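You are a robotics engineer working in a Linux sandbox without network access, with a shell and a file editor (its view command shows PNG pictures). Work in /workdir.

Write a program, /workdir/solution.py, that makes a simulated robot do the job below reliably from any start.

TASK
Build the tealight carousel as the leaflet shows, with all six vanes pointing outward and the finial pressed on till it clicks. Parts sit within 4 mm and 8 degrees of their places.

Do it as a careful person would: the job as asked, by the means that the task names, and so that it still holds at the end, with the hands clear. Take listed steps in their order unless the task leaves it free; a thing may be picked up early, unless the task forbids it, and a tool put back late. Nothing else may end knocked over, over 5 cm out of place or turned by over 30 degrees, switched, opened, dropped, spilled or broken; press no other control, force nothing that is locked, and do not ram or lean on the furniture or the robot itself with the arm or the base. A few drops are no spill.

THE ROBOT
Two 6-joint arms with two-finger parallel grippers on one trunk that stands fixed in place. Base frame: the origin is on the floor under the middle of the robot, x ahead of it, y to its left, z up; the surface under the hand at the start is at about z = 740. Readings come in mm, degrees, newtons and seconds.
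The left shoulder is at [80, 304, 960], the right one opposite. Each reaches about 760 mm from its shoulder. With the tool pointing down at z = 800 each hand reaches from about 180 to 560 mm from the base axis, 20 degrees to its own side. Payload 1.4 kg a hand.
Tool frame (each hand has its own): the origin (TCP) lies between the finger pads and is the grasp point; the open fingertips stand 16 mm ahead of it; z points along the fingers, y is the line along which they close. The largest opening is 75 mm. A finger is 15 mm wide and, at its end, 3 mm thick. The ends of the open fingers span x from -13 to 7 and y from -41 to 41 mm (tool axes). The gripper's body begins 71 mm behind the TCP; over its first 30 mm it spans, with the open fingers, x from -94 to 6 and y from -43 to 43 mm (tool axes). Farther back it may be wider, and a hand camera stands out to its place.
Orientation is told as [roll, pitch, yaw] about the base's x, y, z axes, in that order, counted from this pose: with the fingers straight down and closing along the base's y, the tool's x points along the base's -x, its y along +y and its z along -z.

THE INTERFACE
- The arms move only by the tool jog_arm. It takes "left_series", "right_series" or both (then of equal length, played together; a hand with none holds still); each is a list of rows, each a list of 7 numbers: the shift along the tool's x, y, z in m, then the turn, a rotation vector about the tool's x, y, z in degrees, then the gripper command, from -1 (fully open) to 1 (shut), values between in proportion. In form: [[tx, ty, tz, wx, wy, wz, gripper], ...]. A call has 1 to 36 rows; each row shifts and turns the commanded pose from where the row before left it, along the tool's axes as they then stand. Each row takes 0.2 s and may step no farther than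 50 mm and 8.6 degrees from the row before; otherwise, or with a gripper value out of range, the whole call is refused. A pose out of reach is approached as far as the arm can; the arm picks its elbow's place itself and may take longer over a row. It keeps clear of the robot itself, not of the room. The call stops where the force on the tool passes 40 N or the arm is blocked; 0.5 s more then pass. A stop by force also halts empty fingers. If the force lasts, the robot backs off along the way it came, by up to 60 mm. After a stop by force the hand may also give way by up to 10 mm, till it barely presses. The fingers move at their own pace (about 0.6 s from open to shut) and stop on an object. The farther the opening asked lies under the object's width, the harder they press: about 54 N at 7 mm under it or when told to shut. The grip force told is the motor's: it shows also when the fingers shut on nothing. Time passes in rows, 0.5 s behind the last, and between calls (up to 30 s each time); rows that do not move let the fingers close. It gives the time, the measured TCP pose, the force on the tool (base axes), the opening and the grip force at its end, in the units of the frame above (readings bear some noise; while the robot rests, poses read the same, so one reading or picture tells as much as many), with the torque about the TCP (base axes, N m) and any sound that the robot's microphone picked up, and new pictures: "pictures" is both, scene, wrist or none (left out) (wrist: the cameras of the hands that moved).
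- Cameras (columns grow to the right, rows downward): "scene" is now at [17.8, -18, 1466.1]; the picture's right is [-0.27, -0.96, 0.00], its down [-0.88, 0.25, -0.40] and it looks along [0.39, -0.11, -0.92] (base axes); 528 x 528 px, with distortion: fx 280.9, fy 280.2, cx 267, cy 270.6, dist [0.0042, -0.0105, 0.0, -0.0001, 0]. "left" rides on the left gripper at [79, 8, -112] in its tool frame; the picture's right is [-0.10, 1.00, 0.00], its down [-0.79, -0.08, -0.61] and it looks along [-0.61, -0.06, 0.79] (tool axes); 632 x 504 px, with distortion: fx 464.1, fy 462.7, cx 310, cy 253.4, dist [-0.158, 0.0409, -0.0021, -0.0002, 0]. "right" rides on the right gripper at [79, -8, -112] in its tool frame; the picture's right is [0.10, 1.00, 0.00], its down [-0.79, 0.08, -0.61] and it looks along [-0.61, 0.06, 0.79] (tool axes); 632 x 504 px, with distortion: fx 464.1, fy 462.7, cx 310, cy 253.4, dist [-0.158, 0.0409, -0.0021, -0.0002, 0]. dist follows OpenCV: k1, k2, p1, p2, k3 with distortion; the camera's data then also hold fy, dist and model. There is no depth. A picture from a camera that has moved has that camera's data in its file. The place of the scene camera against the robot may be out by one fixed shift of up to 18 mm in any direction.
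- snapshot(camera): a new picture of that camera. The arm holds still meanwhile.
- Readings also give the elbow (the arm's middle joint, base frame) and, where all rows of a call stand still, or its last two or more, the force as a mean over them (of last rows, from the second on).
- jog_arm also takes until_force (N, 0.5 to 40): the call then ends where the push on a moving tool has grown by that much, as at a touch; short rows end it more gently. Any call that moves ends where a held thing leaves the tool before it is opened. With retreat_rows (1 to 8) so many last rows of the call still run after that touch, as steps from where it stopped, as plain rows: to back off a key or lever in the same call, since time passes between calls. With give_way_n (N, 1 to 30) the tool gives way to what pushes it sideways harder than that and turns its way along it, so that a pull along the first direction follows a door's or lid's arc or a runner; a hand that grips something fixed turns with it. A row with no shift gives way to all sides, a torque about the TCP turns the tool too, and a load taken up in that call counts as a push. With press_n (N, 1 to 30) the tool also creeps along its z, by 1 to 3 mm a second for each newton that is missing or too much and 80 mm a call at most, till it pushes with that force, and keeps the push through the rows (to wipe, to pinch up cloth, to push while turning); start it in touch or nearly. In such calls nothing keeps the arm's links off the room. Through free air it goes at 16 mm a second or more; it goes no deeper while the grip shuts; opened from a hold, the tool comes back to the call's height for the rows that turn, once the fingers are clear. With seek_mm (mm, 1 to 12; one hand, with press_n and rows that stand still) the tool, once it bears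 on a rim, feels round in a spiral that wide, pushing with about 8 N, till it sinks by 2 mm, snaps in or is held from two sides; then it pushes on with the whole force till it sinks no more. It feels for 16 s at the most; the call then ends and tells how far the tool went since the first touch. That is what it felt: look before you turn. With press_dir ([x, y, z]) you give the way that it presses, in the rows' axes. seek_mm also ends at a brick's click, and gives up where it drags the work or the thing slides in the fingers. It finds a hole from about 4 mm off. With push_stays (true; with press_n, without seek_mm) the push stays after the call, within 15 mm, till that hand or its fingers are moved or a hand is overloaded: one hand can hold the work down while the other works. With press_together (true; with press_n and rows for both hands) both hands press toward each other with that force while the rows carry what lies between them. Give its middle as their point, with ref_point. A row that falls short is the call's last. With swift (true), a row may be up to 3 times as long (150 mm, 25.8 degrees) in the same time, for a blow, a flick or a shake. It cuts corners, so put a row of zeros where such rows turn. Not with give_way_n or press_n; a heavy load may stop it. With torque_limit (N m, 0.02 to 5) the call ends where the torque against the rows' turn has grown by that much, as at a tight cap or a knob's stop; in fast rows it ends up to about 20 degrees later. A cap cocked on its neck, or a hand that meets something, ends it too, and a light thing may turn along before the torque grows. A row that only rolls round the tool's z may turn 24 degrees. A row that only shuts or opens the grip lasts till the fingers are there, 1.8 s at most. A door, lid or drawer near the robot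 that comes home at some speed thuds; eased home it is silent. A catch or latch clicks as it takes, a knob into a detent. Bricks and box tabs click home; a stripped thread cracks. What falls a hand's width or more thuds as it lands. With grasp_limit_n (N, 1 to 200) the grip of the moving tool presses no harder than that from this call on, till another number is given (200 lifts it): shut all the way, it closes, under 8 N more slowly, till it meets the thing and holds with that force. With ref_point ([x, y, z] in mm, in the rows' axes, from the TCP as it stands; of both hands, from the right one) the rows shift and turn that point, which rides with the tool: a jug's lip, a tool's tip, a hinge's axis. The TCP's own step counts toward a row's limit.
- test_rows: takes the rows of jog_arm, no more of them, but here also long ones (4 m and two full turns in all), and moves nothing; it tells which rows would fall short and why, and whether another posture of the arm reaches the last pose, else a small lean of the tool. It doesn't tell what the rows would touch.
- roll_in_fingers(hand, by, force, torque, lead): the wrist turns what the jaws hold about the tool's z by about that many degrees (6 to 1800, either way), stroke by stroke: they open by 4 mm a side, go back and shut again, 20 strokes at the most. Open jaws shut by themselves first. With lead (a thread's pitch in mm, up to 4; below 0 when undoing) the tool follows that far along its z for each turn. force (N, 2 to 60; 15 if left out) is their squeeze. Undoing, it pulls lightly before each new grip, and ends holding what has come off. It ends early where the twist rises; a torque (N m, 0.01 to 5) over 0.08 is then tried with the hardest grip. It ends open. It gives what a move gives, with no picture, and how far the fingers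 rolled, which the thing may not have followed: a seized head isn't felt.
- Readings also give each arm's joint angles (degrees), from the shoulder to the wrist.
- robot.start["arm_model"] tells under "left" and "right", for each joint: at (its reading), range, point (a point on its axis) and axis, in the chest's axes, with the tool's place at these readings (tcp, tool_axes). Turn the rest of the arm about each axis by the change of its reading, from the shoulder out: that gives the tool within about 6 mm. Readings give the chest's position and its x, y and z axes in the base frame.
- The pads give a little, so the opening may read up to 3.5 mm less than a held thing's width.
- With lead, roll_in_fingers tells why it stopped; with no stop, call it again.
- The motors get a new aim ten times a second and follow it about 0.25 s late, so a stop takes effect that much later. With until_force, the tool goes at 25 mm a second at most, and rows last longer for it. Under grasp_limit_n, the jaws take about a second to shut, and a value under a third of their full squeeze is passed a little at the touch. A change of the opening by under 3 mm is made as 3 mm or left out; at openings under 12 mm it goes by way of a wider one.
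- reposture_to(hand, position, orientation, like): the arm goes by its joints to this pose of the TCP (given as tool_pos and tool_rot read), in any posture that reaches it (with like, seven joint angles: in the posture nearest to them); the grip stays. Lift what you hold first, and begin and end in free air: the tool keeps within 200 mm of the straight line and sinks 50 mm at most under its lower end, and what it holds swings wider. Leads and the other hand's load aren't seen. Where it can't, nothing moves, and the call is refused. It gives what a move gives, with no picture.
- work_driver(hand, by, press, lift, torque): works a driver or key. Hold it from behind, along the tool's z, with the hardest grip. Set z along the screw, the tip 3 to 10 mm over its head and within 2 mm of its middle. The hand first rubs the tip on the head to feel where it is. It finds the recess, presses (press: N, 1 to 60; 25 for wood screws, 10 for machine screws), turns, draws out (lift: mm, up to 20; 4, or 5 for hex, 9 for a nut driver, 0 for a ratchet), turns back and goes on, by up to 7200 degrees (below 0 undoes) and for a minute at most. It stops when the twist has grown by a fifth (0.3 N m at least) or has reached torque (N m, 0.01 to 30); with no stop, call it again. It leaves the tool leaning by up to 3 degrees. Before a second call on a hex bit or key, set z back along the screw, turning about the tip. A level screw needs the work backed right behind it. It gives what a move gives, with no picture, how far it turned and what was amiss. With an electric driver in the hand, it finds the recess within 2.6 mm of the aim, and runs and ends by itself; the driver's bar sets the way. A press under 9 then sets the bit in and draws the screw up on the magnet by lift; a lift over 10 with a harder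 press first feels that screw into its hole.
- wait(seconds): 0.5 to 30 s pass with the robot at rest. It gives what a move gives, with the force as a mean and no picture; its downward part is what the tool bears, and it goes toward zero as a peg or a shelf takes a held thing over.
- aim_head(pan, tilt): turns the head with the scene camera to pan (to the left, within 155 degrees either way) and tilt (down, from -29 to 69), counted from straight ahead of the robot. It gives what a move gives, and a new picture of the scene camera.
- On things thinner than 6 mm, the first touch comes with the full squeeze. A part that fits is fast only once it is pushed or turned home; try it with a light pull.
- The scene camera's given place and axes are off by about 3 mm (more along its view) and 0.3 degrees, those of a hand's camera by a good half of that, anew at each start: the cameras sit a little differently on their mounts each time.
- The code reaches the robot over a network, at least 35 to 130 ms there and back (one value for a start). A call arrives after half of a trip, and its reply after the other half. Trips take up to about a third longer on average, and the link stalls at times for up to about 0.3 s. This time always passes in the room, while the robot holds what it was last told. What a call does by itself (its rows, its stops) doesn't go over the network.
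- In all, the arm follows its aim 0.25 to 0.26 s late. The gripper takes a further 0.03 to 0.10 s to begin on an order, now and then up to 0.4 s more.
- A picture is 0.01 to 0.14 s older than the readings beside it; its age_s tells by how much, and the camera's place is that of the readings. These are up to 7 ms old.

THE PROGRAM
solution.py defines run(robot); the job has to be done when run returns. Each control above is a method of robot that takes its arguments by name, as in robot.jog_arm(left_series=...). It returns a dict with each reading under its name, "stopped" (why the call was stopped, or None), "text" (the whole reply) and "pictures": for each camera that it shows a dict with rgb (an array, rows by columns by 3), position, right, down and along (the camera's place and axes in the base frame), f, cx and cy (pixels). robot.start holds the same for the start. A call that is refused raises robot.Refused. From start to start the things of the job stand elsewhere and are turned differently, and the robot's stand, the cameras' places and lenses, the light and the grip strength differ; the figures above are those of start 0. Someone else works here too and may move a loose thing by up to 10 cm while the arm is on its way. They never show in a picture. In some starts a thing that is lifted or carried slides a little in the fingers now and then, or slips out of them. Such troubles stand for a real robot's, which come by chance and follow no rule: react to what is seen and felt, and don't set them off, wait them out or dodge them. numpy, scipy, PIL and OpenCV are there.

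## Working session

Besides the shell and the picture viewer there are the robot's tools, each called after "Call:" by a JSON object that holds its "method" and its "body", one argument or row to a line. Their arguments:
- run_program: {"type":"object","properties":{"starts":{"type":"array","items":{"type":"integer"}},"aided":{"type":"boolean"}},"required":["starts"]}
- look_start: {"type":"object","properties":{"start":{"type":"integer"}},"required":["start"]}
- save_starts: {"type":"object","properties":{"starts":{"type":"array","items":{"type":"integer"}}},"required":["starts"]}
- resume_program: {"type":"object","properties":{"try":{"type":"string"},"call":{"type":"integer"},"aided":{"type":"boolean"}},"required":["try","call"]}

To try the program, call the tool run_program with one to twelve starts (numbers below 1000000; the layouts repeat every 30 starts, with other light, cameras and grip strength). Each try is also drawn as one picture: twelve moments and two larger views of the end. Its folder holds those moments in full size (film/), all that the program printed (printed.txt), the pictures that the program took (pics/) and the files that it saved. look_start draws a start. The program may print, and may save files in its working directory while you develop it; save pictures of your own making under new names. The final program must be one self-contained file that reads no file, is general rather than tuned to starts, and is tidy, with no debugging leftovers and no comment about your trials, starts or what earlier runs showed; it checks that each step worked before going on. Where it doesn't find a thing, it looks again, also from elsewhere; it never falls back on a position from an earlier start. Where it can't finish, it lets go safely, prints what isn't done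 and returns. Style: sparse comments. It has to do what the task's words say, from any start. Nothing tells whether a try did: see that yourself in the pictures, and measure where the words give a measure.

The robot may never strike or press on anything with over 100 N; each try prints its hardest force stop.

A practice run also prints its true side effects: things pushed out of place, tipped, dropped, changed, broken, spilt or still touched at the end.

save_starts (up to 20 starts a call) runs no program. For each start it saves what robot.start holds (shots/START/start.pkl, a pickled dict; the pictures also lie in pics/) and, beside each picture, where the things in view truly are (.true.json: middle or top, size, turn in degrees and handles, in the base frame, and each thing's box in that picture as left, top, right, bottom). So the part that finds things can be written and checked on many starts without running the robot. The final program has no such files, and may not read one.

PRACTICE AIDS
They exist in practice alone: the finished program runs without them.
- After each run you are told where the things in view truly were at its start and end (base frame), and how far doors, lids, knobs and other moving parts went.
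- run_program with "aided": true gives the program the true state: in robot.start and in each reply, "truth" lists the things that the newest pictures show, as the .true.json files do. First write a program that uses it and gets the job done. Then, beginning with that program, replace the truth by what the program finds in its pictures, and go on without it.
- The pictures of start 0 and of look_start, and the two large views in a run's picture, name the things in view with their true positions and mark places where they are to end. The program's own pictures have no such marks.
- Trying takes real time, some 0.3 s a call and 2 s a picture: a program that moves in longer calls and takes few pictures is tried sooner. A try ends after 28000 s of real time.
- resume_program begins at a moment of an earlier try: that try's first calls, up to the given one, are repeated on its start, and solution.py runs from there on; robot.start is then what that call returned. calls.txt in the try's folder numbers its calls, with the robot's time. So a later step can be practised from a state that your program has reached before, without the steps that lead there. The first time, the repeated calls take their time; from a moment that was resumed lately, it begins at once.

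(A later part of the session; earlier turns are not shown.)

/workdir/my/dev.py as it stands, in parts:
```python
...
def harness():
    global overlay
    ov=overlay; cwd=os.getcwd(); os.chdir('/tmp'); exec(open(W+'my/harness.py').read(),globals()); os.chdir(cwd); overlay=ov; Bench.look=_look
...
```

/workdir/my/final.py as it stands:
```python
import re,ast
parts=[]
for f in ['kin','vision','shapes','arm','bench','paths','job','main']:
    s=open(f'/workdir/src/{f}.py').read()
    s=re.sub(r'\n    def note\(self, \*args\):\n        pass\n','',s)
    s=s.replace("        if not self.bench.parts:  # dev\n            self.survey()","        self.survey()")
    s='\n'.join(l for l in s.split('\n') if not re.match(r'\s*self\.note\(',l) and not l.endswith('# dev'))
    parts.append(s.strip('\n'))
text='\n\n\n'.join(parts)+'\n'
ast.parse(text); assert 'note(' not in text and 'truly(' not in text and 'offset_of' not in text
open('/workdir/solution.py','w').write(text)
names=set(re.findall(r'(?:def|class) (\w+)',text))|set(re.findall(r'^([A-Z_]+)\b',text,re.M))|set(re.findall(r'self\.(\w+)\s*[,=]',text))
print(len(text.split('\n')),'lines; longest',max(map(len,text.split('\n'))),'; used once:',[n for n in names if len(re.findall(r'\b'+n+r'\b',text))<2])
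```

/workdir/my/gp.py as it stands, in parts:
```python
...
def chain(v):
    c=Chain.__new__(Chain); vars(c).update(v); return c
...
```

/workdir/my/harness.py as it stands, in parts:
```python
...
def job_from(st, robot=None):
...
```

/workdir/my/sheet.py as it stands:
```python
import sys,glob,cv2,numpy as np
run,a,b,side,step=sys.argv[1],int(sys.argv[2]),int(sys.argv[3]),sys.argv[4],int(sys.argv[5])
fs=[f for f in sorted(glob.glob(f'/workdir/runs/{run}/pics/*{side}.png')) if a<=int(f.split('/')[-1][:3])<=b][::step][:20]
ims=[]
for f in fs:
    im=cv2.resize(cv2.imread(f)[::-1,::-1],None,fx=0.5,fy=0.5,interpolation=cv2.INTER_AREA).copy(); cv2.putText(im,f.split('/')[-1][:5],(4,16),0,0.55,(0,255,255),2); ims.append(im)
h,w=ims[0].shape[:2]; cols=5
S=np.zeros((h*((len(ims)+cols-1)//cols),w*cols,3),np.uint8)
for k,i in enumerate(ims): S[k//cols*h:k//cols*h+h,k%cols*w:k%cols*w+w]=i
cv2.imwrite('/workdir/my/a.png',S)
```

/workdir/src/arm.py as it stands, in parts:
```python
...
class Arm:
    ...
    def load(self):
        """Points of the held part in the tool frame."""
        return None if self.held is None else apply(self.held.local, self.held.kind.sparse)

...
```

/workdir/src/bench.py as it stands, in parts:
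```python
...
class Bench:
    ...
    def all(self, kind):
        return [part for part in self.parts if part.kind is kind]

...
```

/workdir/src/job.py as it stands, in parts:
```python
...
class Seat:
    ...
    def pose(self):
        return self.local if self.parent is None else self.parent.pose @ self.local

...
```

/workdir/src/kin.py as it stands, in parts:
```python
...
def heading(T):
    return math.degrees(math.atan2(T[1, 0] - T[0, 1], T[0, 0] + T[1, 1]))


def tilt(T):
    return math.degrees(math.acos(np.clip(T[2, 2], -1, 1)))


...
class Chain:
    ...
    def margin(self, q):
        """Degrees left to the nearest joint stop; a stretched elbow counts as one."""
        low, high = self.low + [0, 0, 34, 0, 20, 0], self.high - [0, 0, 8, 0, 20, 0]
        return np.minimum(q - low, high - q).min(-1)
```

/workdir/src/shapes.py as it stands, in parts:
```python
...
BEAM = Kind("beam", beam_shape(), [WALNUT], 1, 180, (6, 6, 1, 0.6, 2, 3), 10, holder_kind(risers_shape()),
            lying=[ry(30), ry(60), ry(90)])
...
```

Call:
{"method": "run_program", "body": {
  "starts": [13,22,7,10],
  "aided": true
}}

```text
start 13: the program ran to its end; ended at 678 s after 229 calls; force stops 0; side effects: none; picture: runs/057_start13/film.png
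truly, at the start (base frame, mm): carousel base middle [513.0, -204.0, 763.0], turned -90.0 degrees; tree turntable middle [535.0, 126.0, 871.0], turned -90.0 degrees; tealight middle [374.0, -38.0, 757.0], turned -90.0 degrees; tealight middle [374.0, 34.0, 757.0], turned -90.0 degrees; tealight middle [446.0, -39.0, 757.0], turned -90.0 degrees; tealight middle [446.0, 33.0, 757.0], turned -90.0 degrees; turned post middle [380.0, 107.0, 836.0], turned -90.0 degrees; turned post middle [380.0, 167.0, 836.0], turned -90.0 degrees; top beam middle [637.0, -464.0, 765.0], turned -90.0 degrees; spoked hub middle [564.0, -9.0, 767.0], turned -80.0 degrees; fan vane middle [399.0, -383.0, 769.0], turned 0.0 degrees; fan vane middle [399.0, -463.0, 769.0], turned 0.0 degrees; fan vane middle [399.0, -543.0, 769.0], turned 0.0 degrees; fan vane middle [524.0, -384.0, 769.0], turned 0.0 degrees; fan vane middle [524.0, -464.0, 769.0], turned 0.0 degrees; fan vane middle [524.0, -544.0, 769.0], turned 0.0 degrees
truly, at the end (base frame, mm): carousel base middle [514.0, -204.0, 763.0], turned -90.0 degrees; tree turntable middle [535.0, 126.0, 871.0], turned -90.0 degrees; tealight middle [374.0, -38.0, 757.0], turned -90.0 degrees; tealight middle [374.0, 34.0, 757.0], turned -90.0 degrees; tealight middle [446.0, -39.0, 757.0], turned -90.0 degrees; tealight middle [446.0, 33.0, 757.0], turned -90.0 degrees; turned post middle [380.0, 107.0, 836.0], turned -90.0 degrees; turned post middle [380.0, 167.0, 836.0], turned -90.0 degrees; top beam middle [643.0, -466.0, 765.0], turned -90.0 degrees; spoked hub middle [564.0, -9.0, 767.0], turned -80.0 degrees; fan vane middle [399.0, -384.0, 769.0], turned 0.0 degrees; fan vane middle [399.0, -464.0, 769.0], turned 0.0 degrees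; fan vane middle [399.0, -544.0, 769.0], turned 0.0 degrees; fan vane middle [524.0, -384.0, 769.0], turned 0.0 degrees; fan vane middle [524.0, -464.0, 769.0], turned 0.0 degrees; fan vane middle [524.0, -544.0, 769.0], turned 0.0 degrees
landed beam 31 [ 629.69 -304.7   755.42] 2 ([630.0, -302.0, 755.0], -105.0)
  ready 62
landed beam 69 [ 646.75 -314.71  756.74] 2 ([648.0, -310.0, 755.0], 90.0)
RAKE 69 139 2.383924565626253
TROUBLE 76 the beam can't be reached
TROUBLE 90 the hand doesn't get to the beam
RAKE 91 156 2.1854017658863563
TROUBLE 99 the beam can't be reached
TROUBLE 128 the right arm was stopped: stopped in row 13 (right hand): the arm was blocked; the commanded pose is now the measured one
  ready 162
landed beam 168 [ 644.48 -301.89  756.19] 2 ([645.0, -297.0, 755.0], 104.0)
RAKE 168 130 1.8179083574134747
TROUBLE 177 the beam can't be reached
TROUBLE 195 the right arm was stopped: stopped in row 13 (right hand): the arm was blocked; the commanded pose is now the measured one
  ready 198
landed beam 204 [ 644.26 -340.63  759.28] 3 ([643.0, -336.0, 761.0], 85.0)
  ready 215
229 t 678 real 741 cpu 142

start 22: the program ran to its end; ended at 431 s after 130 calls; force stops 0; side effects: none; picture: runs/057_start22/film.png
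truly, at the start (base frame, mm): carousel base middle [516.0, -165.0, 763.0], turned -90.0 degrees; tree turntable middle [533.0, 165.0, 871.0], turned -90.0 degrees; tealight middle [375.0, -1.0, 757.0], turned -90.0 degrees; tealight middle [374.0, 71.0, 757.0], turned -90.0 degrees; tealight middle [447.0, -1.0, 757.0], turned -90.0 degrees; tealight middle [446.0, 71.0, 757.0], turned -90.0 degrees; turned post middle [378.0, 144.0, 836.0], turned -90.0 degrees; turned post middle [378.0, 204.0, 836.0], turned -90.0 degrees; top beam middle [643.0, -424.0, 765.0], turned -90.0 degrees; spoked hub middle [564.0, 30.0, 767.0], turned -80.0 degrees; fan vane middle [404.0, -346.0, 769.0], turned 0.0 degrees; fan vane middle [405.0, -426.0, 769.0], turned 0.0 degrees; fan vane middle [405.0, -506.0, 769.0], turned 0.0 degrees; fan vane middle [529.0, -345.0, 769.0], turned 0.0 degrees; fan vane middle [530.0, -425.0, 769.0], turned 0.0 degrees; fan vane middle [530.0, -505.0, 769.0], turned 0.0 degrees
truly, at the end (base frame, mm): carousel base middle [516.0, -165.0, 763.0], turned -90.0 degrees; tree turntable middle [533.0, 165.0, 871.0], turned -90.0 degrees; tealight middle [375.0, -1.0, 757.0], turned -90.0 degrees; tealight middle [374.0, 71.0, 757.0], turned -90.0 degrees; tealight middle [447.0, -1.0, 757.0], turned -90.0 degrees; tealight middle [446.0, 71.0, 757.0], turned -90.0 degrees; turned post middle [378.0, 144.0, 836.0], turned -90.0 degrees; turned post middle [378.0, 204.0, 836.0], turned -90.0 degrees; top beam middle [649.0, -279.0, 760.0], turned -76.0 degrees; spoked hub middle [564.0, 30.0, 767.0], turned -80.0 degrees; fan vane middle [404.0, -346.0, 769.0], turned 0.0 degrees; fan vane middle [405.0, -426.0, 769.0], turned 0.0 degrees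; fan vane middle [405.0, -506.0, 769.0], turned 0.0 degrees; fan vane middle [529.0, -345.0, 769.0], turned 0.0 degrees; fan vane middle [530.0, -425.0, 769.0], turned 0.0 degrees; fan vane middle [530.0, -505.0, 769.0], turned 0.0 degrees
landed beam 30 [ 638.24 -279.2   758.7 ] 5 ([639.0, -281.0, 767.0], -88.0)
TROUBLE 33 the beam is not where it was
TROUBLE 41 the beam is not where it was
RAKE 42 189 90.20947505436224
TROUBLE 56 the beam can't be reached
  ready 70
landed beam 77 [ 639.27 -257.01  755.77] 2 ([638.0, -260.0, 755.0], -84.0)
RAKE 77 135 1.5658158582226007
TROUBLE 84 the beam can't be reached
  ready 125
FAILED beam 126 the right arm was stopped: stopped in row 9 (right hand): the held thing left the tool; the commanded pose is now the measured one
130 t 431 real 430 cpu 108

start 7: the program ran to its end; ended at 319 s after 118 calls; force stops 0; side effects: none; picture: runs/057_start7/film.png
truly, at the start (base frame, mm): carousel base middle [460.0, -205.0, 763.0], turned -90.0 degrees; tree turntable middle [480.0, 125.0, 871.0], turned -90.0 degrees; tealight middle [320.0, -40.0, 757.0], turned -90.0 degrees; tealight middle [320.0, 32.0, 757.0], turned -90.0 degrees; tealight middle [392.0, -40.0, 757.0], turned -90.0 degrees; tealight middle [392.0, 32.0, 757.0], turned -90.0 degrees; turned post middle [325.0, 105.0, 836.0], turned -90.0 degrees; turned post middle [325.0, 165.0, 836.0], turned -90.0 degrees; top beam middle [585.0, -465.0, 765.0], turned -90.0 degrees; spoked hub middle [510.0, -10.0, 767.0], turned -80.0 degrees; fan vane middle [346.0, -385.0, 769.0], turned 0.0 degrees; fan vane middle [346.0, -465.0, 769.0], turned 0.0 degrees; fan vane middle [346.0, -545.0, 769.0], turned 0.0 degrees; fan vane middle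 [471.0, -385.0, 769.0], turned 0.0 degrees; fan vane middle [471.0, -465.0, 769.0], turned 0.0 degrees; fan vane middle [471.0, -545.0, 769.0], turned 0.0 degrees
truly, at the end (base frame, mm): carousel base middle [460.0, -205.0, 763.0], turned -90.0 degrees; tree turntable middle [480.0, 125.0, 871.0], turned -90.0 degrees; tealight middle [320.0, -40.0, 757.0], turned -90.0 degrees; tealight middle [320.0, 32.0, 757.0], turned -90.0 degrees; tealight middle [392.0, -40.0, 757.0], turned -90.0 degrees; tealight middle [392.0, 32.0, 757.0], turned -90.0 degrees; turned post middle [325.0, 105.0, 836.0], turned -90.0 degrees; turned post middle [325.0, 165.0, 836.0], turned -90.0 degrees; top beam middle [584.0, -466.0, 765.0], turned -90.0 degrees; spoked hub middle [510.0, -10.0, 767.0], turned -80.0 degrees; fan vane middle [346.0, -385.0, 769.0], turned 0.0 degrees; fan vane middle [346.0, -465.0, 769.0], turned 0.0 degrees; fan vane middle [346.0, -545.0, 769.0], turned 0.0 degrees; fan vane middle [471.0, -385.0, 769.0], turned 0.0 degrees; fan vane middle [471.0, -465.0, 769.0], turned 0.0 degrees; fan vane middle [471.0, -545.0, 769.0], turned 0.0 degrees
landed beam 30 [ 625.86 -333.39  756.15] 2 ([625.0, -332.0, 755.0], -80.0)
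  ready 40
landed beam 46 [ 596.49 -301.62  755.35] 2 ([595.0, -300.0, 755.0], -103.0)
  ready 56
landed beam 63 [ 580.04 -341.22  770.46] 10 ([576.0, -342.0, 774.0], -77.0)
  ready 74
landed beam 80 [ 580.94 -332.67  769.68] 91 ([580.0, -331.0, 767.0], -97.0)
RAKE 80 240 91.39714148452725
TROUBLE 92 the beam can't be reached
  ready 105
118 t 319 real 324 cpu 83

start 10: the program ran to its end; ended at 392 s after 131 calls; force stops 0; side effects: none; picture: runs/057_start10/film.png
truly, at the start (base frame, mm): carousel base middle [460.0, -205.0, 763.0], turned -90.0 degrees; tree turntable middle [480.0, 125.0, 871.0], turned -90.0 degrees; tealight middle [320.0, -40.0, 757.0], turned -90.0 degrees; tealight middle [320.0, 32.0, 757.0], turned -90.0 degrees; tealight middle [392.0, -40.0, 757.0], turned -90.0 degrees; tealight middle [392.0, 32.0, 757.0], turned -90.0 degrees; turned post middle [325.0, 105.0, 836.0], turned -90.0 degrees; turned post middle [325.0, 165.0, 836.0], turned -90.0 degrees; top beam middle [585.0, -465.0, 765.0], turned -90.0 degrees; spoked hub middle [510.0, -10.0, 767.0], turned -80.0 degrees; fan vane middle [347.0, -385.0, 769.0], turned 0.0 degrees; fan vane middle [347.0, -465.0, 769.0], turned 0.0 degrees; fan vane middle [347.0, -545.0, 769.0], turned 0.0 degrees; fan vane middle [472.0, -385.0, 769.0], turned 0.0 degrees; fan vane middle [472.0, -465.0, 769.0], turned 0.0 degrees; fan vane middle [472.0, -545.0, 769.0], turned 0.0 degrees
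truly, at the end (base frame, mm): carousel base middle [460.0, -205.0, 763.0], turned -90.0 degrees; tree turntable middle [480.0, 125.0, 871.0], turned -90.0 degrees; tealight middle [320.0, -40.0, 757.0], turned -90.0 degrees; tealight middle [320.0, 32.0, 757.0], turned -90.0 degrees; tealight middle [392.0, -40.0, 757.0], turned -90.0 degrees; tealight middle [392.0, 32.0, 757.0], turned -90.0 degrees; turned post middle [325.0, 105.0, 836.0], turned -90.0 degrees; turned post middle [325.0, 165.0, 836.0], turned -90.0 degrees; top beam middle [586.0, -465.0, 765.0], turned 91.0 degrees; spoked hub middle [510.0, -10.0, 767.0], turned -80.0 degrees; fan vane middle [347.0, -385.0, 769.0], turned 0.0 degrees; fan vane middle [347.0, -465.0, 769.0], turned 0.0 degrees; fan vane middle [347.0, -545.0, 769.0], turned 0.0 degrees; fan vane middle [472.0, -385.0, 769.0], turned 0.0 degrees; fan vane middle [472.0, -465.0, 769.0], turned 0.0 degrees; fan vane middle [472.0, -545.0, 769.0], turned 0.0 degrees
landed beam 33 [ 571.1  -302.34  755.4 ] 2 ([571.0, -300.0, 755.0], -98.0)
  ready 48
landed beam 54 [ 579.26 -305.6   755.51] 2 ([580.0, -303.0, 755.0], -86.0)
  ready 66
landed beam 72 [ 565.52 -316.42  764.59] 38 ([568.0, -312.0, 762.0], -97.0)
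RAKE 72 240 37.83986620330169
TROUBLE 84 the beam can't be reached
  ready 99
landed beam 105 [ 575.49 -327.16  759.7 ] 3 ([575.0, -324.0, 760.0], -95.0)
  ready 118
131 t 392 real 412 cpu 93
```

```bash
cd /workdir && grep -n -B14 -A6 "blocked" runs/057_start13/out.txt | cut -c1-170; echo ======; tail -32 runs/057_start22/out.txt | cut -c1-170
```

```text
106-      reach [ 0.78  0.03 -1.99]
107-  look 114 r 277/327 d=1.4mm,0.6° 0.2s
108-      reach [-0.97 -0.02 -2.53]
109-      reach [-0.07 -1.02 -2.24]
110-      reach [ 1.03 -0.42 -1.87]
111-      reach [ 1.13 -1.51 -1.95]
112-  look 119 r 303/354 d=0.9mm,0.1° 0.2s
113-      reach [ 0.64  0.21 -1.64]
114-      reach [-2.52  0.8  -1.62]
115-      reach [ 1.34 -0.08 -1.25]
116-      reach [-0.23 -1.08 -1.25]
117-  look 124 r 361/435 d=0.6mm,0.2° 0.2s
118-    opening 26.0 [-0.3   0.64  0.8 ] 
119-  look 127 r 156/158 d=1.6mm,0.2° held 0.88/169 [-0.  -0.6 -1.1 -3.4 -0.1 -0.1] 0.5s
120:  STOPPED 128 stopped in row 13 (right hand): the arm was blocked; the commanded pose is now the measured one
121:  text 128 stops so far: 1 | stopped in row 13 (right hand): the arm was blocked; the commanded pose is now the measured one
122: TROUBLE the right arm was stopped: stopped in row 13 (right hand): the arm was blocked; the commanded pose is now the measured one [128 t=408]
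123-  text 129 stops so far: 1
124-  text 130 stops so far: 1
125-  text 131 stops so far: 1
126-  text 132 stops so far: 1
127-  look 133 r 300/385 d=3.1mm,0.3° held 0.80/187 [ 0.4 -0.1  0.1  0.1 -2.4  0.1] 0.3s
128-    hover off [ 1.47  5.58 34.58] tilt [15.94 -3.55] yaw -1.4 1 
--
210-  look 186 r 441/522 d=0.5mm,0.1° 0.3s
211-  text 187 stops so far: 1
212-      reach [-3.45  0.21 -5.57]
213-  text 188 stops so far: 1
214-      reach [-0.35  0.3  -2.8 ]
215-  text 189 stops so far: 1
216-      reach [ 0.12 -0.33 -3.3 ]
217-  text 190 stops so far: 1
218-      reach [ 0.66  0.31 -2.71]
219-  look 191 r 387/450 d=0.2mm,0.1° 0.6s
220-  text 192 stops so far: 1
221-    opening 25.7 [0.23 0.18 2.25] 
222-  text 193 stops so far: 1
223-  look 194 r 192/202 d=0.9mm,0.1° held 0.91/210 [-0.3 -0.4 -1.1 -3.8  0.3  1.6] 0.6s
224:  STOPPED 195 stopped in row 13 (right hand): the arm was blocked; the commanded pose is now the measured one
225:  text 195 stops so far: 2 | stopped in row 13 (right hand): the arm was blocked; the commanded pose is now the measured one
226: TROUBLE the right arm was stopped: stopped in row 13 (right hand): the arm was blocked; the commanded pose is now the measured one [195 t=586]
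227-  text 196 stops so far: 2
228-  text 197 stops so far: 2
229-  text 198 stops so far: 2
230-  text 199 stops so far: 2
231-DROP beam [ 643.11 -329.25  813.88] 28.34
232-  text 200 stops so far: 2
======
 TROUBLE the beam can't be reached [84 t=291]
  look 88 r 1178/1264 d=3.5mm,1.5° 0.5s
      found beam [ 626. -236.] 168 [  0.98 242.     0.91   0.84   0.84]
 GRASP beam right 10.0 -96.5 [88 t=300]
  look 91 r 634/696 d=4.5mm,1.4° 0.5s
  look 93 r 427/553 d=1.1mm,0.3° vane7:0.41/147 0.3s
      reach [-3.46  2.2  -5.67]
      reach [ 0.6  -0.44 -1.63]
      reach [ 0.17  0.8  -1.13]
  look 97 r 386/448 d=1.1mm,0.3° holder16:0.40/58 0.3s
    opening 25.7 [ 0.6  -2.42  1.18] 
  look 100 r 252/298 d=0.7mm,0.1° held 0.81/139 [-0.   1.1 -0.4  2.6 -0.4  1.8] 0.5s
  look 105 r 183/214 d=1.5mm,0.4° l 1034/1143 d=13.6mm,1.3° held 0.90/338 [ 0.1  0.  -0.3  0.9  0.2 -0.2] 2.4s
    hover off [ 9.01 -3.2  11.58] tilt [20.9   0.04] yaw -0.5 2 
    sink [ 1.95 -1.39  4.3 ] [-6.7  3.4  0.8] 
  look 108 r 131/164 d=1.1mm,0.1° l 1008/1111 d=0.1mm,0.0° held 0.90/320 [-0.2  0.1  0.1  0.6  0.2 -0. ] 0.4s
    sunk off [ 1.69 -1.92  5.36] tilt [23.58 -0.06] yaw 0.1 
  look 112 r 497/532 d=0.5mm,0.3° l 1163/1291 d=0.1mm,0.0° 0.7s
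 END off [-0.3  -1.92  0.07] tilt [ 0.71 -0.11] yaw 0.2 (np.float64(0.9686746987951808), np.int64(415)) beam [ 643. -422.] -89.0 hub [564.  30.] -80.0 turn [533. 165.] -9
 GRASP beam right 26.81 92.94 [112 t=369]
  look 115 r 663/714 d=3.9mm,0.9° 0.5s
  look 117 r 452/536 d=0.6mm,0.1° 0.2s
      reach [-1.54  0.9  -3.21]
      reach [-0.82  0.59 -1.83]
      reach [ 2.19 -0.24 -1.59]
      reach [-1.47  0.99 -1.52]
  look 122 r 371/451 d=0.4mm,0.1° 0.2s
    opening 27.3 [ 1.45 -1.09  1.29] 
  look 125 r 164/232 d=0.9mm,0.3° held 0.88/186 [-0.1 -0.2 -0.5 -0.4 -0.4 -0.9] 0.2s
  STOPPED 126 stopped in row 9 (right hand): the held thing left the tool; the commanded pose is now the measured one
  text 126 stopped in row 9 (right hand): the held thing left the tool; the commanded pose is now the measured one
FAILED beam the right arm was stopped: stopped in row 9 (right hand): the held thing left the tool; the commanded pose is now the measured one
```

```bash
cd /workdir && python3 - <<'E'
exec(open('/workdir/my/dev.py').read())
exec(open('/workdir/my/harness.py').read().split('def checkpoint')[0])
for f in ('look_124','look_127','state_128','look_133','look_191','look_194','state_195'):
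    st=pickle.load(open(f'/workdir/runs/057_start13/{f}.pkl','rb'))
    job=job_from(st); a=job.arms[1]
    beam=job.bench.all(BEAM)[0]
    print(f,a.q,a.aim-a.q,'tcp',a.pose[:3,3],'margin',a.chain.margin(a.q),'beam',beam.pose[:3,3],round(tilt(beam.pose),1),round(heading(beam.pose)),'F',a.force)
print(a.chain.low,a.chain.high)
E
sed -n 125,133p runs/057_start13/calls.txt; sed -n 192,199p runs/057_start13/calls.txt; grep -n "def route" -A48 src/paths.py
```

```text
look_124 [  0.43  64.88  54.68  45.35  88.79 -90.27] [-0.06 -0.3   0.05 -0.28 -0.04 -0.1 ] tcp [ 624.04 -336.48  768.22] margin 18.67773057813976 beam [ 626.6  -313.59  747.43] 3.9 -178 F [-3.6 -0.2  5.3]
look_127 [  0.46  64.41  54.35  46.25  88.89 -90.27] [ 0.02 -1.75 -1.25  1.05  0.03  0.12] tcp [ 623.77 -336.65  774.1 ] margin 18.352568175671266 beam [ 625.58 -313.45  753.46] 0.3 -178 F [-6.6  0.6 -1.6]
state_128 [  -8.59   57.39   64.5    38.21   64.64 -102.59] [ 0.   -0.23 -0.24  0.    0.    0.  ] tcp [ 631.84 -353.56  794.99] margin 15.414102256021465 beam [ 632.97 -324.21  782.55] 23.2 -169 F [ 0.2  1.5 -0.7]
look_133 [ -17.22   56.16   64.73   32.2    82.75 -103.31] [ 0.16  0.4  -0.06 -0.2  -0.47  0.08] tcp [ 626.57 -498.15  815.55] margin 14.687206840049356 beam [ 635.44 -475.44  794.98] 16.4 179 F [-1.8  0.2  0. ]
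look_191 [ -1.73  63.44  56.01  44.84  78.73 -89.43] [ 0.01 -0.15 -0.1  -0.28  0.   -0.13] tcp [ 623.06 -330.1   770.57] margin 20.006383997372716 beam [ 627.81 -303.55  748.34] 4.4 180 F [ 1.8 -0.1  2.3]
look_194 [ -1.64  62.42  54.77  48.38  78.77 -89.5 ] [-0.07 -1.52 -1.25  0.39 -0.03  0.09] tcp [ 618.19 -329.03  783.12] margin 18.774909528402837 beam [ 620.85 -302.99  761.21] 2.0 179 F [ 3.6 -0.1 -0.7]
state_195 [ -12.25   59.49   60.96   46.4    54.45 -103.81] [ 0.   -0.23 -0.24  0.    0.    0.  ] tcp [ 611.92 -358.38  792.03] margin 14.190556159604697 beam [ 613.68 -325.79  779.91] 22.1 -173 F [ 0.   0.8 -1. ]
[-100.  -88.    2.  -88.    2. -118.] [100. 118. 175.  88. 178. 118.]
125 400.9 s jog_arm
126 403.6 s jog_arm
127 403.7 s snapshot
128 408.4 s jog_arm
129 411.2 s jog_arm
130 414.0 s jog_arm
131 416.8 s jog_arm
132 420.2 s jog_arm
133 420.4 s snapshot
192 577.9 s jog_arm
193 580.6 s jog_arm
194 580.7 s snapshot
195 585.5 s jog_arm
196 588.2 s jog_arm
197 591.0 s jog_arm
198 593.8 s jog_arm
199 598.3 s jog_arm
33:    def route(self, goal):
34-        """A path of postures to the goal that keeps clear of everything, or None."""
35-        arm, load = self.arm, self.arm.load()
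36-        ends = np.array([arm.q, goal])
37-        spare = self.gaps(ends, load=load)
38-        if spare[1].min() < 0:
39-            return None
40-
41-        def free(q):
42-            away = cdist(q * LEVER, ends * LEVER)
43-            needed = (spare - 2 + away[..., None] * [0.22, 0.1, 0.1] / spread).min(1)
44-            return (self.gaps(q, load=load) >= np.minimum(needed, TRAVEL_GAPS)).all(1)
45-
46-        def between(a, b):
47-            q = np.linspace(a, b, int(np.linalg.norm((b - a) * LEVER) / 14) + 3)
48-            return free(q[1::4]).all() and free(q).all()
49-
50-        random = np.random.default_rng(0)
51-        for spread in (1, 2, 3):
52-            if between(*ends):
53-                return [goal]
54-            nodes = arm.chain.fk(ends[0] + np.clip(random.uniform(-0.4, 1.4, (500, 1)), 0, 1) * (ends[1] - ends[0]))
55-            shifts = (random.normal(0, 35, (500, 3)) + [0, 0, 50]) * spread * random.uniform(0.2, 1.3, (500, 1))
56-            turns = Rotation.from_rotvec(random.normal(0, 0.08 * spread, (500, 3))).as_matrix()
57-            nodes[:, :3, 3] += shifts
58-            nodes[:, :3, :3] = turns @ nodes[:, :3, :3]
59-            ways_out = [shift(z=up) @ T @ shift(z=-back)
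60-                        for T in arm.chain.fk(ends) for up in (0, 50, 110) for back in (20, 60)]
61-            nodes = arm.chain.ik(np.concatenate([ways_out, nodes]))
62-            nodes = nodes[arm.chain.margin(nodes) > 3]
63-            nodes = np.vstack([ends, nodes[free(nodes)][:70]])
64-            costs = cdist(nodes * LEVER, nodes * LEVER) + 60
65-            costs[0, 1] = costs[1, 0] = 0
66-            known = set()
67-            for _ in range(250):
68-                before = dijkstra(costs, indices=1, return_predecessors=True)[1]
69-                if before[0] < 0:
70-                    break
71-                path = [0]
72-                while path[-1] != 1:
73-                    path.append(before[path[-1]])
74-                for a, b in zip(path, path[1:]):
75-                    if (a, b) not in known and not between(nodes[a], nodes[b]):
76-                        costs[a, b] = costs[b, a] = 0
77-                        break
78-                    known.add((a, b))
79-                else:
80-                    return nodes[path[1:]]
81-        return None
```

```bash
cd /workdir && python3 my/final.py && cp solution.py old/final3.py && cp -r src old/src057 && diff old/final2.py solution.py; python3 -m py_compile solution.py && echo compiled; grep -n -E "open\(|pickle|note\(|# dev|truth|import " solution.py; tail -25 solution.py
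```

```text
2348 lines; longest 120 ; used once: ['run']
1855c1855
<                 cost = costs[k] + 3 * max(8 - gap, 0) + 5 * max(4 - margins[k], 0)
---
>                 cost = costs[k] + 3 * max(8 - gap, 0) + 5 * max(4 - margins[k], 0) + tilt(seat.turns[k])
1866c1866
<             gates, tilts = {VANE: ([15.6], [0]), BEAM: ([], range(-16, 17, 8))}.get(kind, ([14], [0]))
---
>             gates, tilts = {VANE: ([15.6], [0]), BEAM: ([], range(-32, 33, 8))}.get(kind, ([14], [0]))
1902a1903,1915
>     def strokes(self, beam):
>         """Pushes that help with a fallen beam: their worth, and where they begin and end, along it and beyond it."""
>         back = inv(beam.pose @ spin(180 * (beam.pose[1, 1] < 0)))
>         x, y, z = np.vstack([apply(back @ T, shape.skin) for T, shape in self.bench.solids([beam])]).T
>         for side in (-1, 1):
>             ahead = (x < 0) & (np.abs(side * y - 62) < 37) & (np.abs(z - 7) < 5)
>             free = -13 - x[ahead].max(initial=-110)
>             for along, length in itertools.product((60 * side, 80 * side), (22, 32, 42)):
>                 yield min(length, 3 * free - 50) + 0.15 * free, (along, 20), (along, 20 - length)
>             if free < 30:
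>                 overlap = 96 - (side * y)[ahead & (x > -50)].min()
>                 yield 25 - 0.5 * overlap, (112 * side, -2), ((86 - min(overlap, 40)) * side, -2)
> 
1904c1917
<         """Draws one end of a fallen beam nearer with the shut fingers."""
---
>         """Draws one end of a fallen beam nearer with the shut fingers, or first slides it past what blocks that end."""
1906,1909c1919,1921
<         ways = itertools.product((-80, -60, 60, 80), range(0, 50, 5), (-90, 90), (22, 32, 42))
<         for offset, sway, turn, stroke in ways:
<             start, end = (astride(beam.pose, offset, (x + 0.17 * sway, 5), sway, turn) for x in (20, 20 - stroke))
<             options.append((0.4 * sway - stroke, [start, shift(z=45) @ start, shift(z=2) @ end, shift(z=45) @ end]))
---
>         for (worth, *ends), sway, turn in itertools.product(self.strokes(beam), range(0, 50, 5), (-90, 90)):
>             start, end = (astride(beam.pose, along, (x + 0.17 * sway, 5), sway, turn) for along, x in ends)
>             options.append((0.4 * sway - worth, [start, shift(z=45) @ start, shift(z=2) @ end, shift(z=45) @ end]))
2092a2105
>         edge = 13 * abs(turn[2, 0])  # a beam that is set down aslant rests on its edge
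2094c2107
<             self.sink(arm, seat, turn, (0, 0, 0), push)
---
>             self.sink(arm, seat, turn, (0, 0, edge), push)
2096c2109
<             if seat.offset(part)[2] < (4.5 if snaps else 1.5):
---
>             if seat.offset(part)[2] - edge < (4.5 if snaps else 1.5):
2099,2100c2112,2113
<             last = min(seat.gates, default=8)
<             if seat.height(part, last) > 0.6 * last:
---
>             last = min(seat.gates, default=15 if part.kind is BEAM else 8)  # the fingertips may land on a riser
>             if seat.height(part, last) - edge > 0.6 * last:
2219c2232
<         for self.attempt in range(9):
---
>         for self.attempt in range(12):
compiled
2:import contextlib
3:import itertools
4:import math
5:from functools import cached_property
7:import cv2
8:import numpy as np
9:from scipy.sparse.csgraph import dijkstra
10:from scipy.spatial import ConvexHull, cKDTree
11:from scipy.spatial.distance import cdist
12:from scipy.spatial.transform import Rotation
        sides = sorted((-POST_SPAN, POST_SPAN), key=lambda y: apply(base.pose, (0, y, 0))[1])
        posts = [put(POST, base, shift(0, y, HOLE_FLOOR), [14]) for y in sides]
        guides = {PIN_TOP - BEAM_HEIGHT: [turntable], SHOULDER - BEAM_HEIGHT: [turntable], TENON: posts}
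        put(BEAM, base, shift(z=HOLE_FLOOR + BEAM_HEIGHT), list(guides), (0, 180), guides)
        x, y, _ = base.pose[:3, 3] - self.arms[1].chain.foot
        handy = math.degrees(math.atan2(y, x)) + HANDY
        turns = handy - heading(turntable.pose) + np.arange(0, 360, 60)
        hub = put(HUB, turntable, shift(z=SHOULDER), [PIN_TOP - SHOULDER], turns)
        for _ in range(14):
            self.persist(self.fit_vane, hub, handy)
        if not all(vane.seated for vane in bench.all(VANE)):
            raise Trouble("the free sockets can't be brought within reach")
        finial = put(FINIAL, hub, shift(z=HUB_HEIGHT), [PIN_TOP - SHOULDER - HUB_HEIGHT], swing=self.trim(hub))
        self.persist(self.verify, hub, finial)


def run(robot):
    job = Job(robot)
    try:
        job.build()
    except Exception as error:
        print("Stopped:", error)
    job.finish()
    undone = job.undone()
    print("Not done: " + "; ".join(undone) if undone else "The carousel is built.")
```

```bash
cd /workdir && python3 my/trace.py 054_start326 && python3 my/sheet.py 054_start326 85 135 left 1
```

```text
054_start326 ...... t2x4@20 #1 #1 #1 #1 #1 #1 #1 #1 #1 #1 t0x4@58 #5 t3x3@97 . t3x2@110 LOWx2@115 #1 #1 #1 #1 #1 #1 #1 #1 #1 #1 t1x5@146 #5 . Tx3@182 #5 p0x4@212 #5 p0x1@244 p1x3@246 #5 Bx4@276 #13 . Hx3@341 #5 v3x4@373 #6 v4x4@408 #7 v5x4@447 #7 v0x4@483 #7 v1x4@524 #7 v2x4@561 #7 . Fx3@601 #7 . 
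```

```bash
cd /workdir && python3 my/sheet.py 054_start326 85 135 right 1
```

```text
(no output)
```

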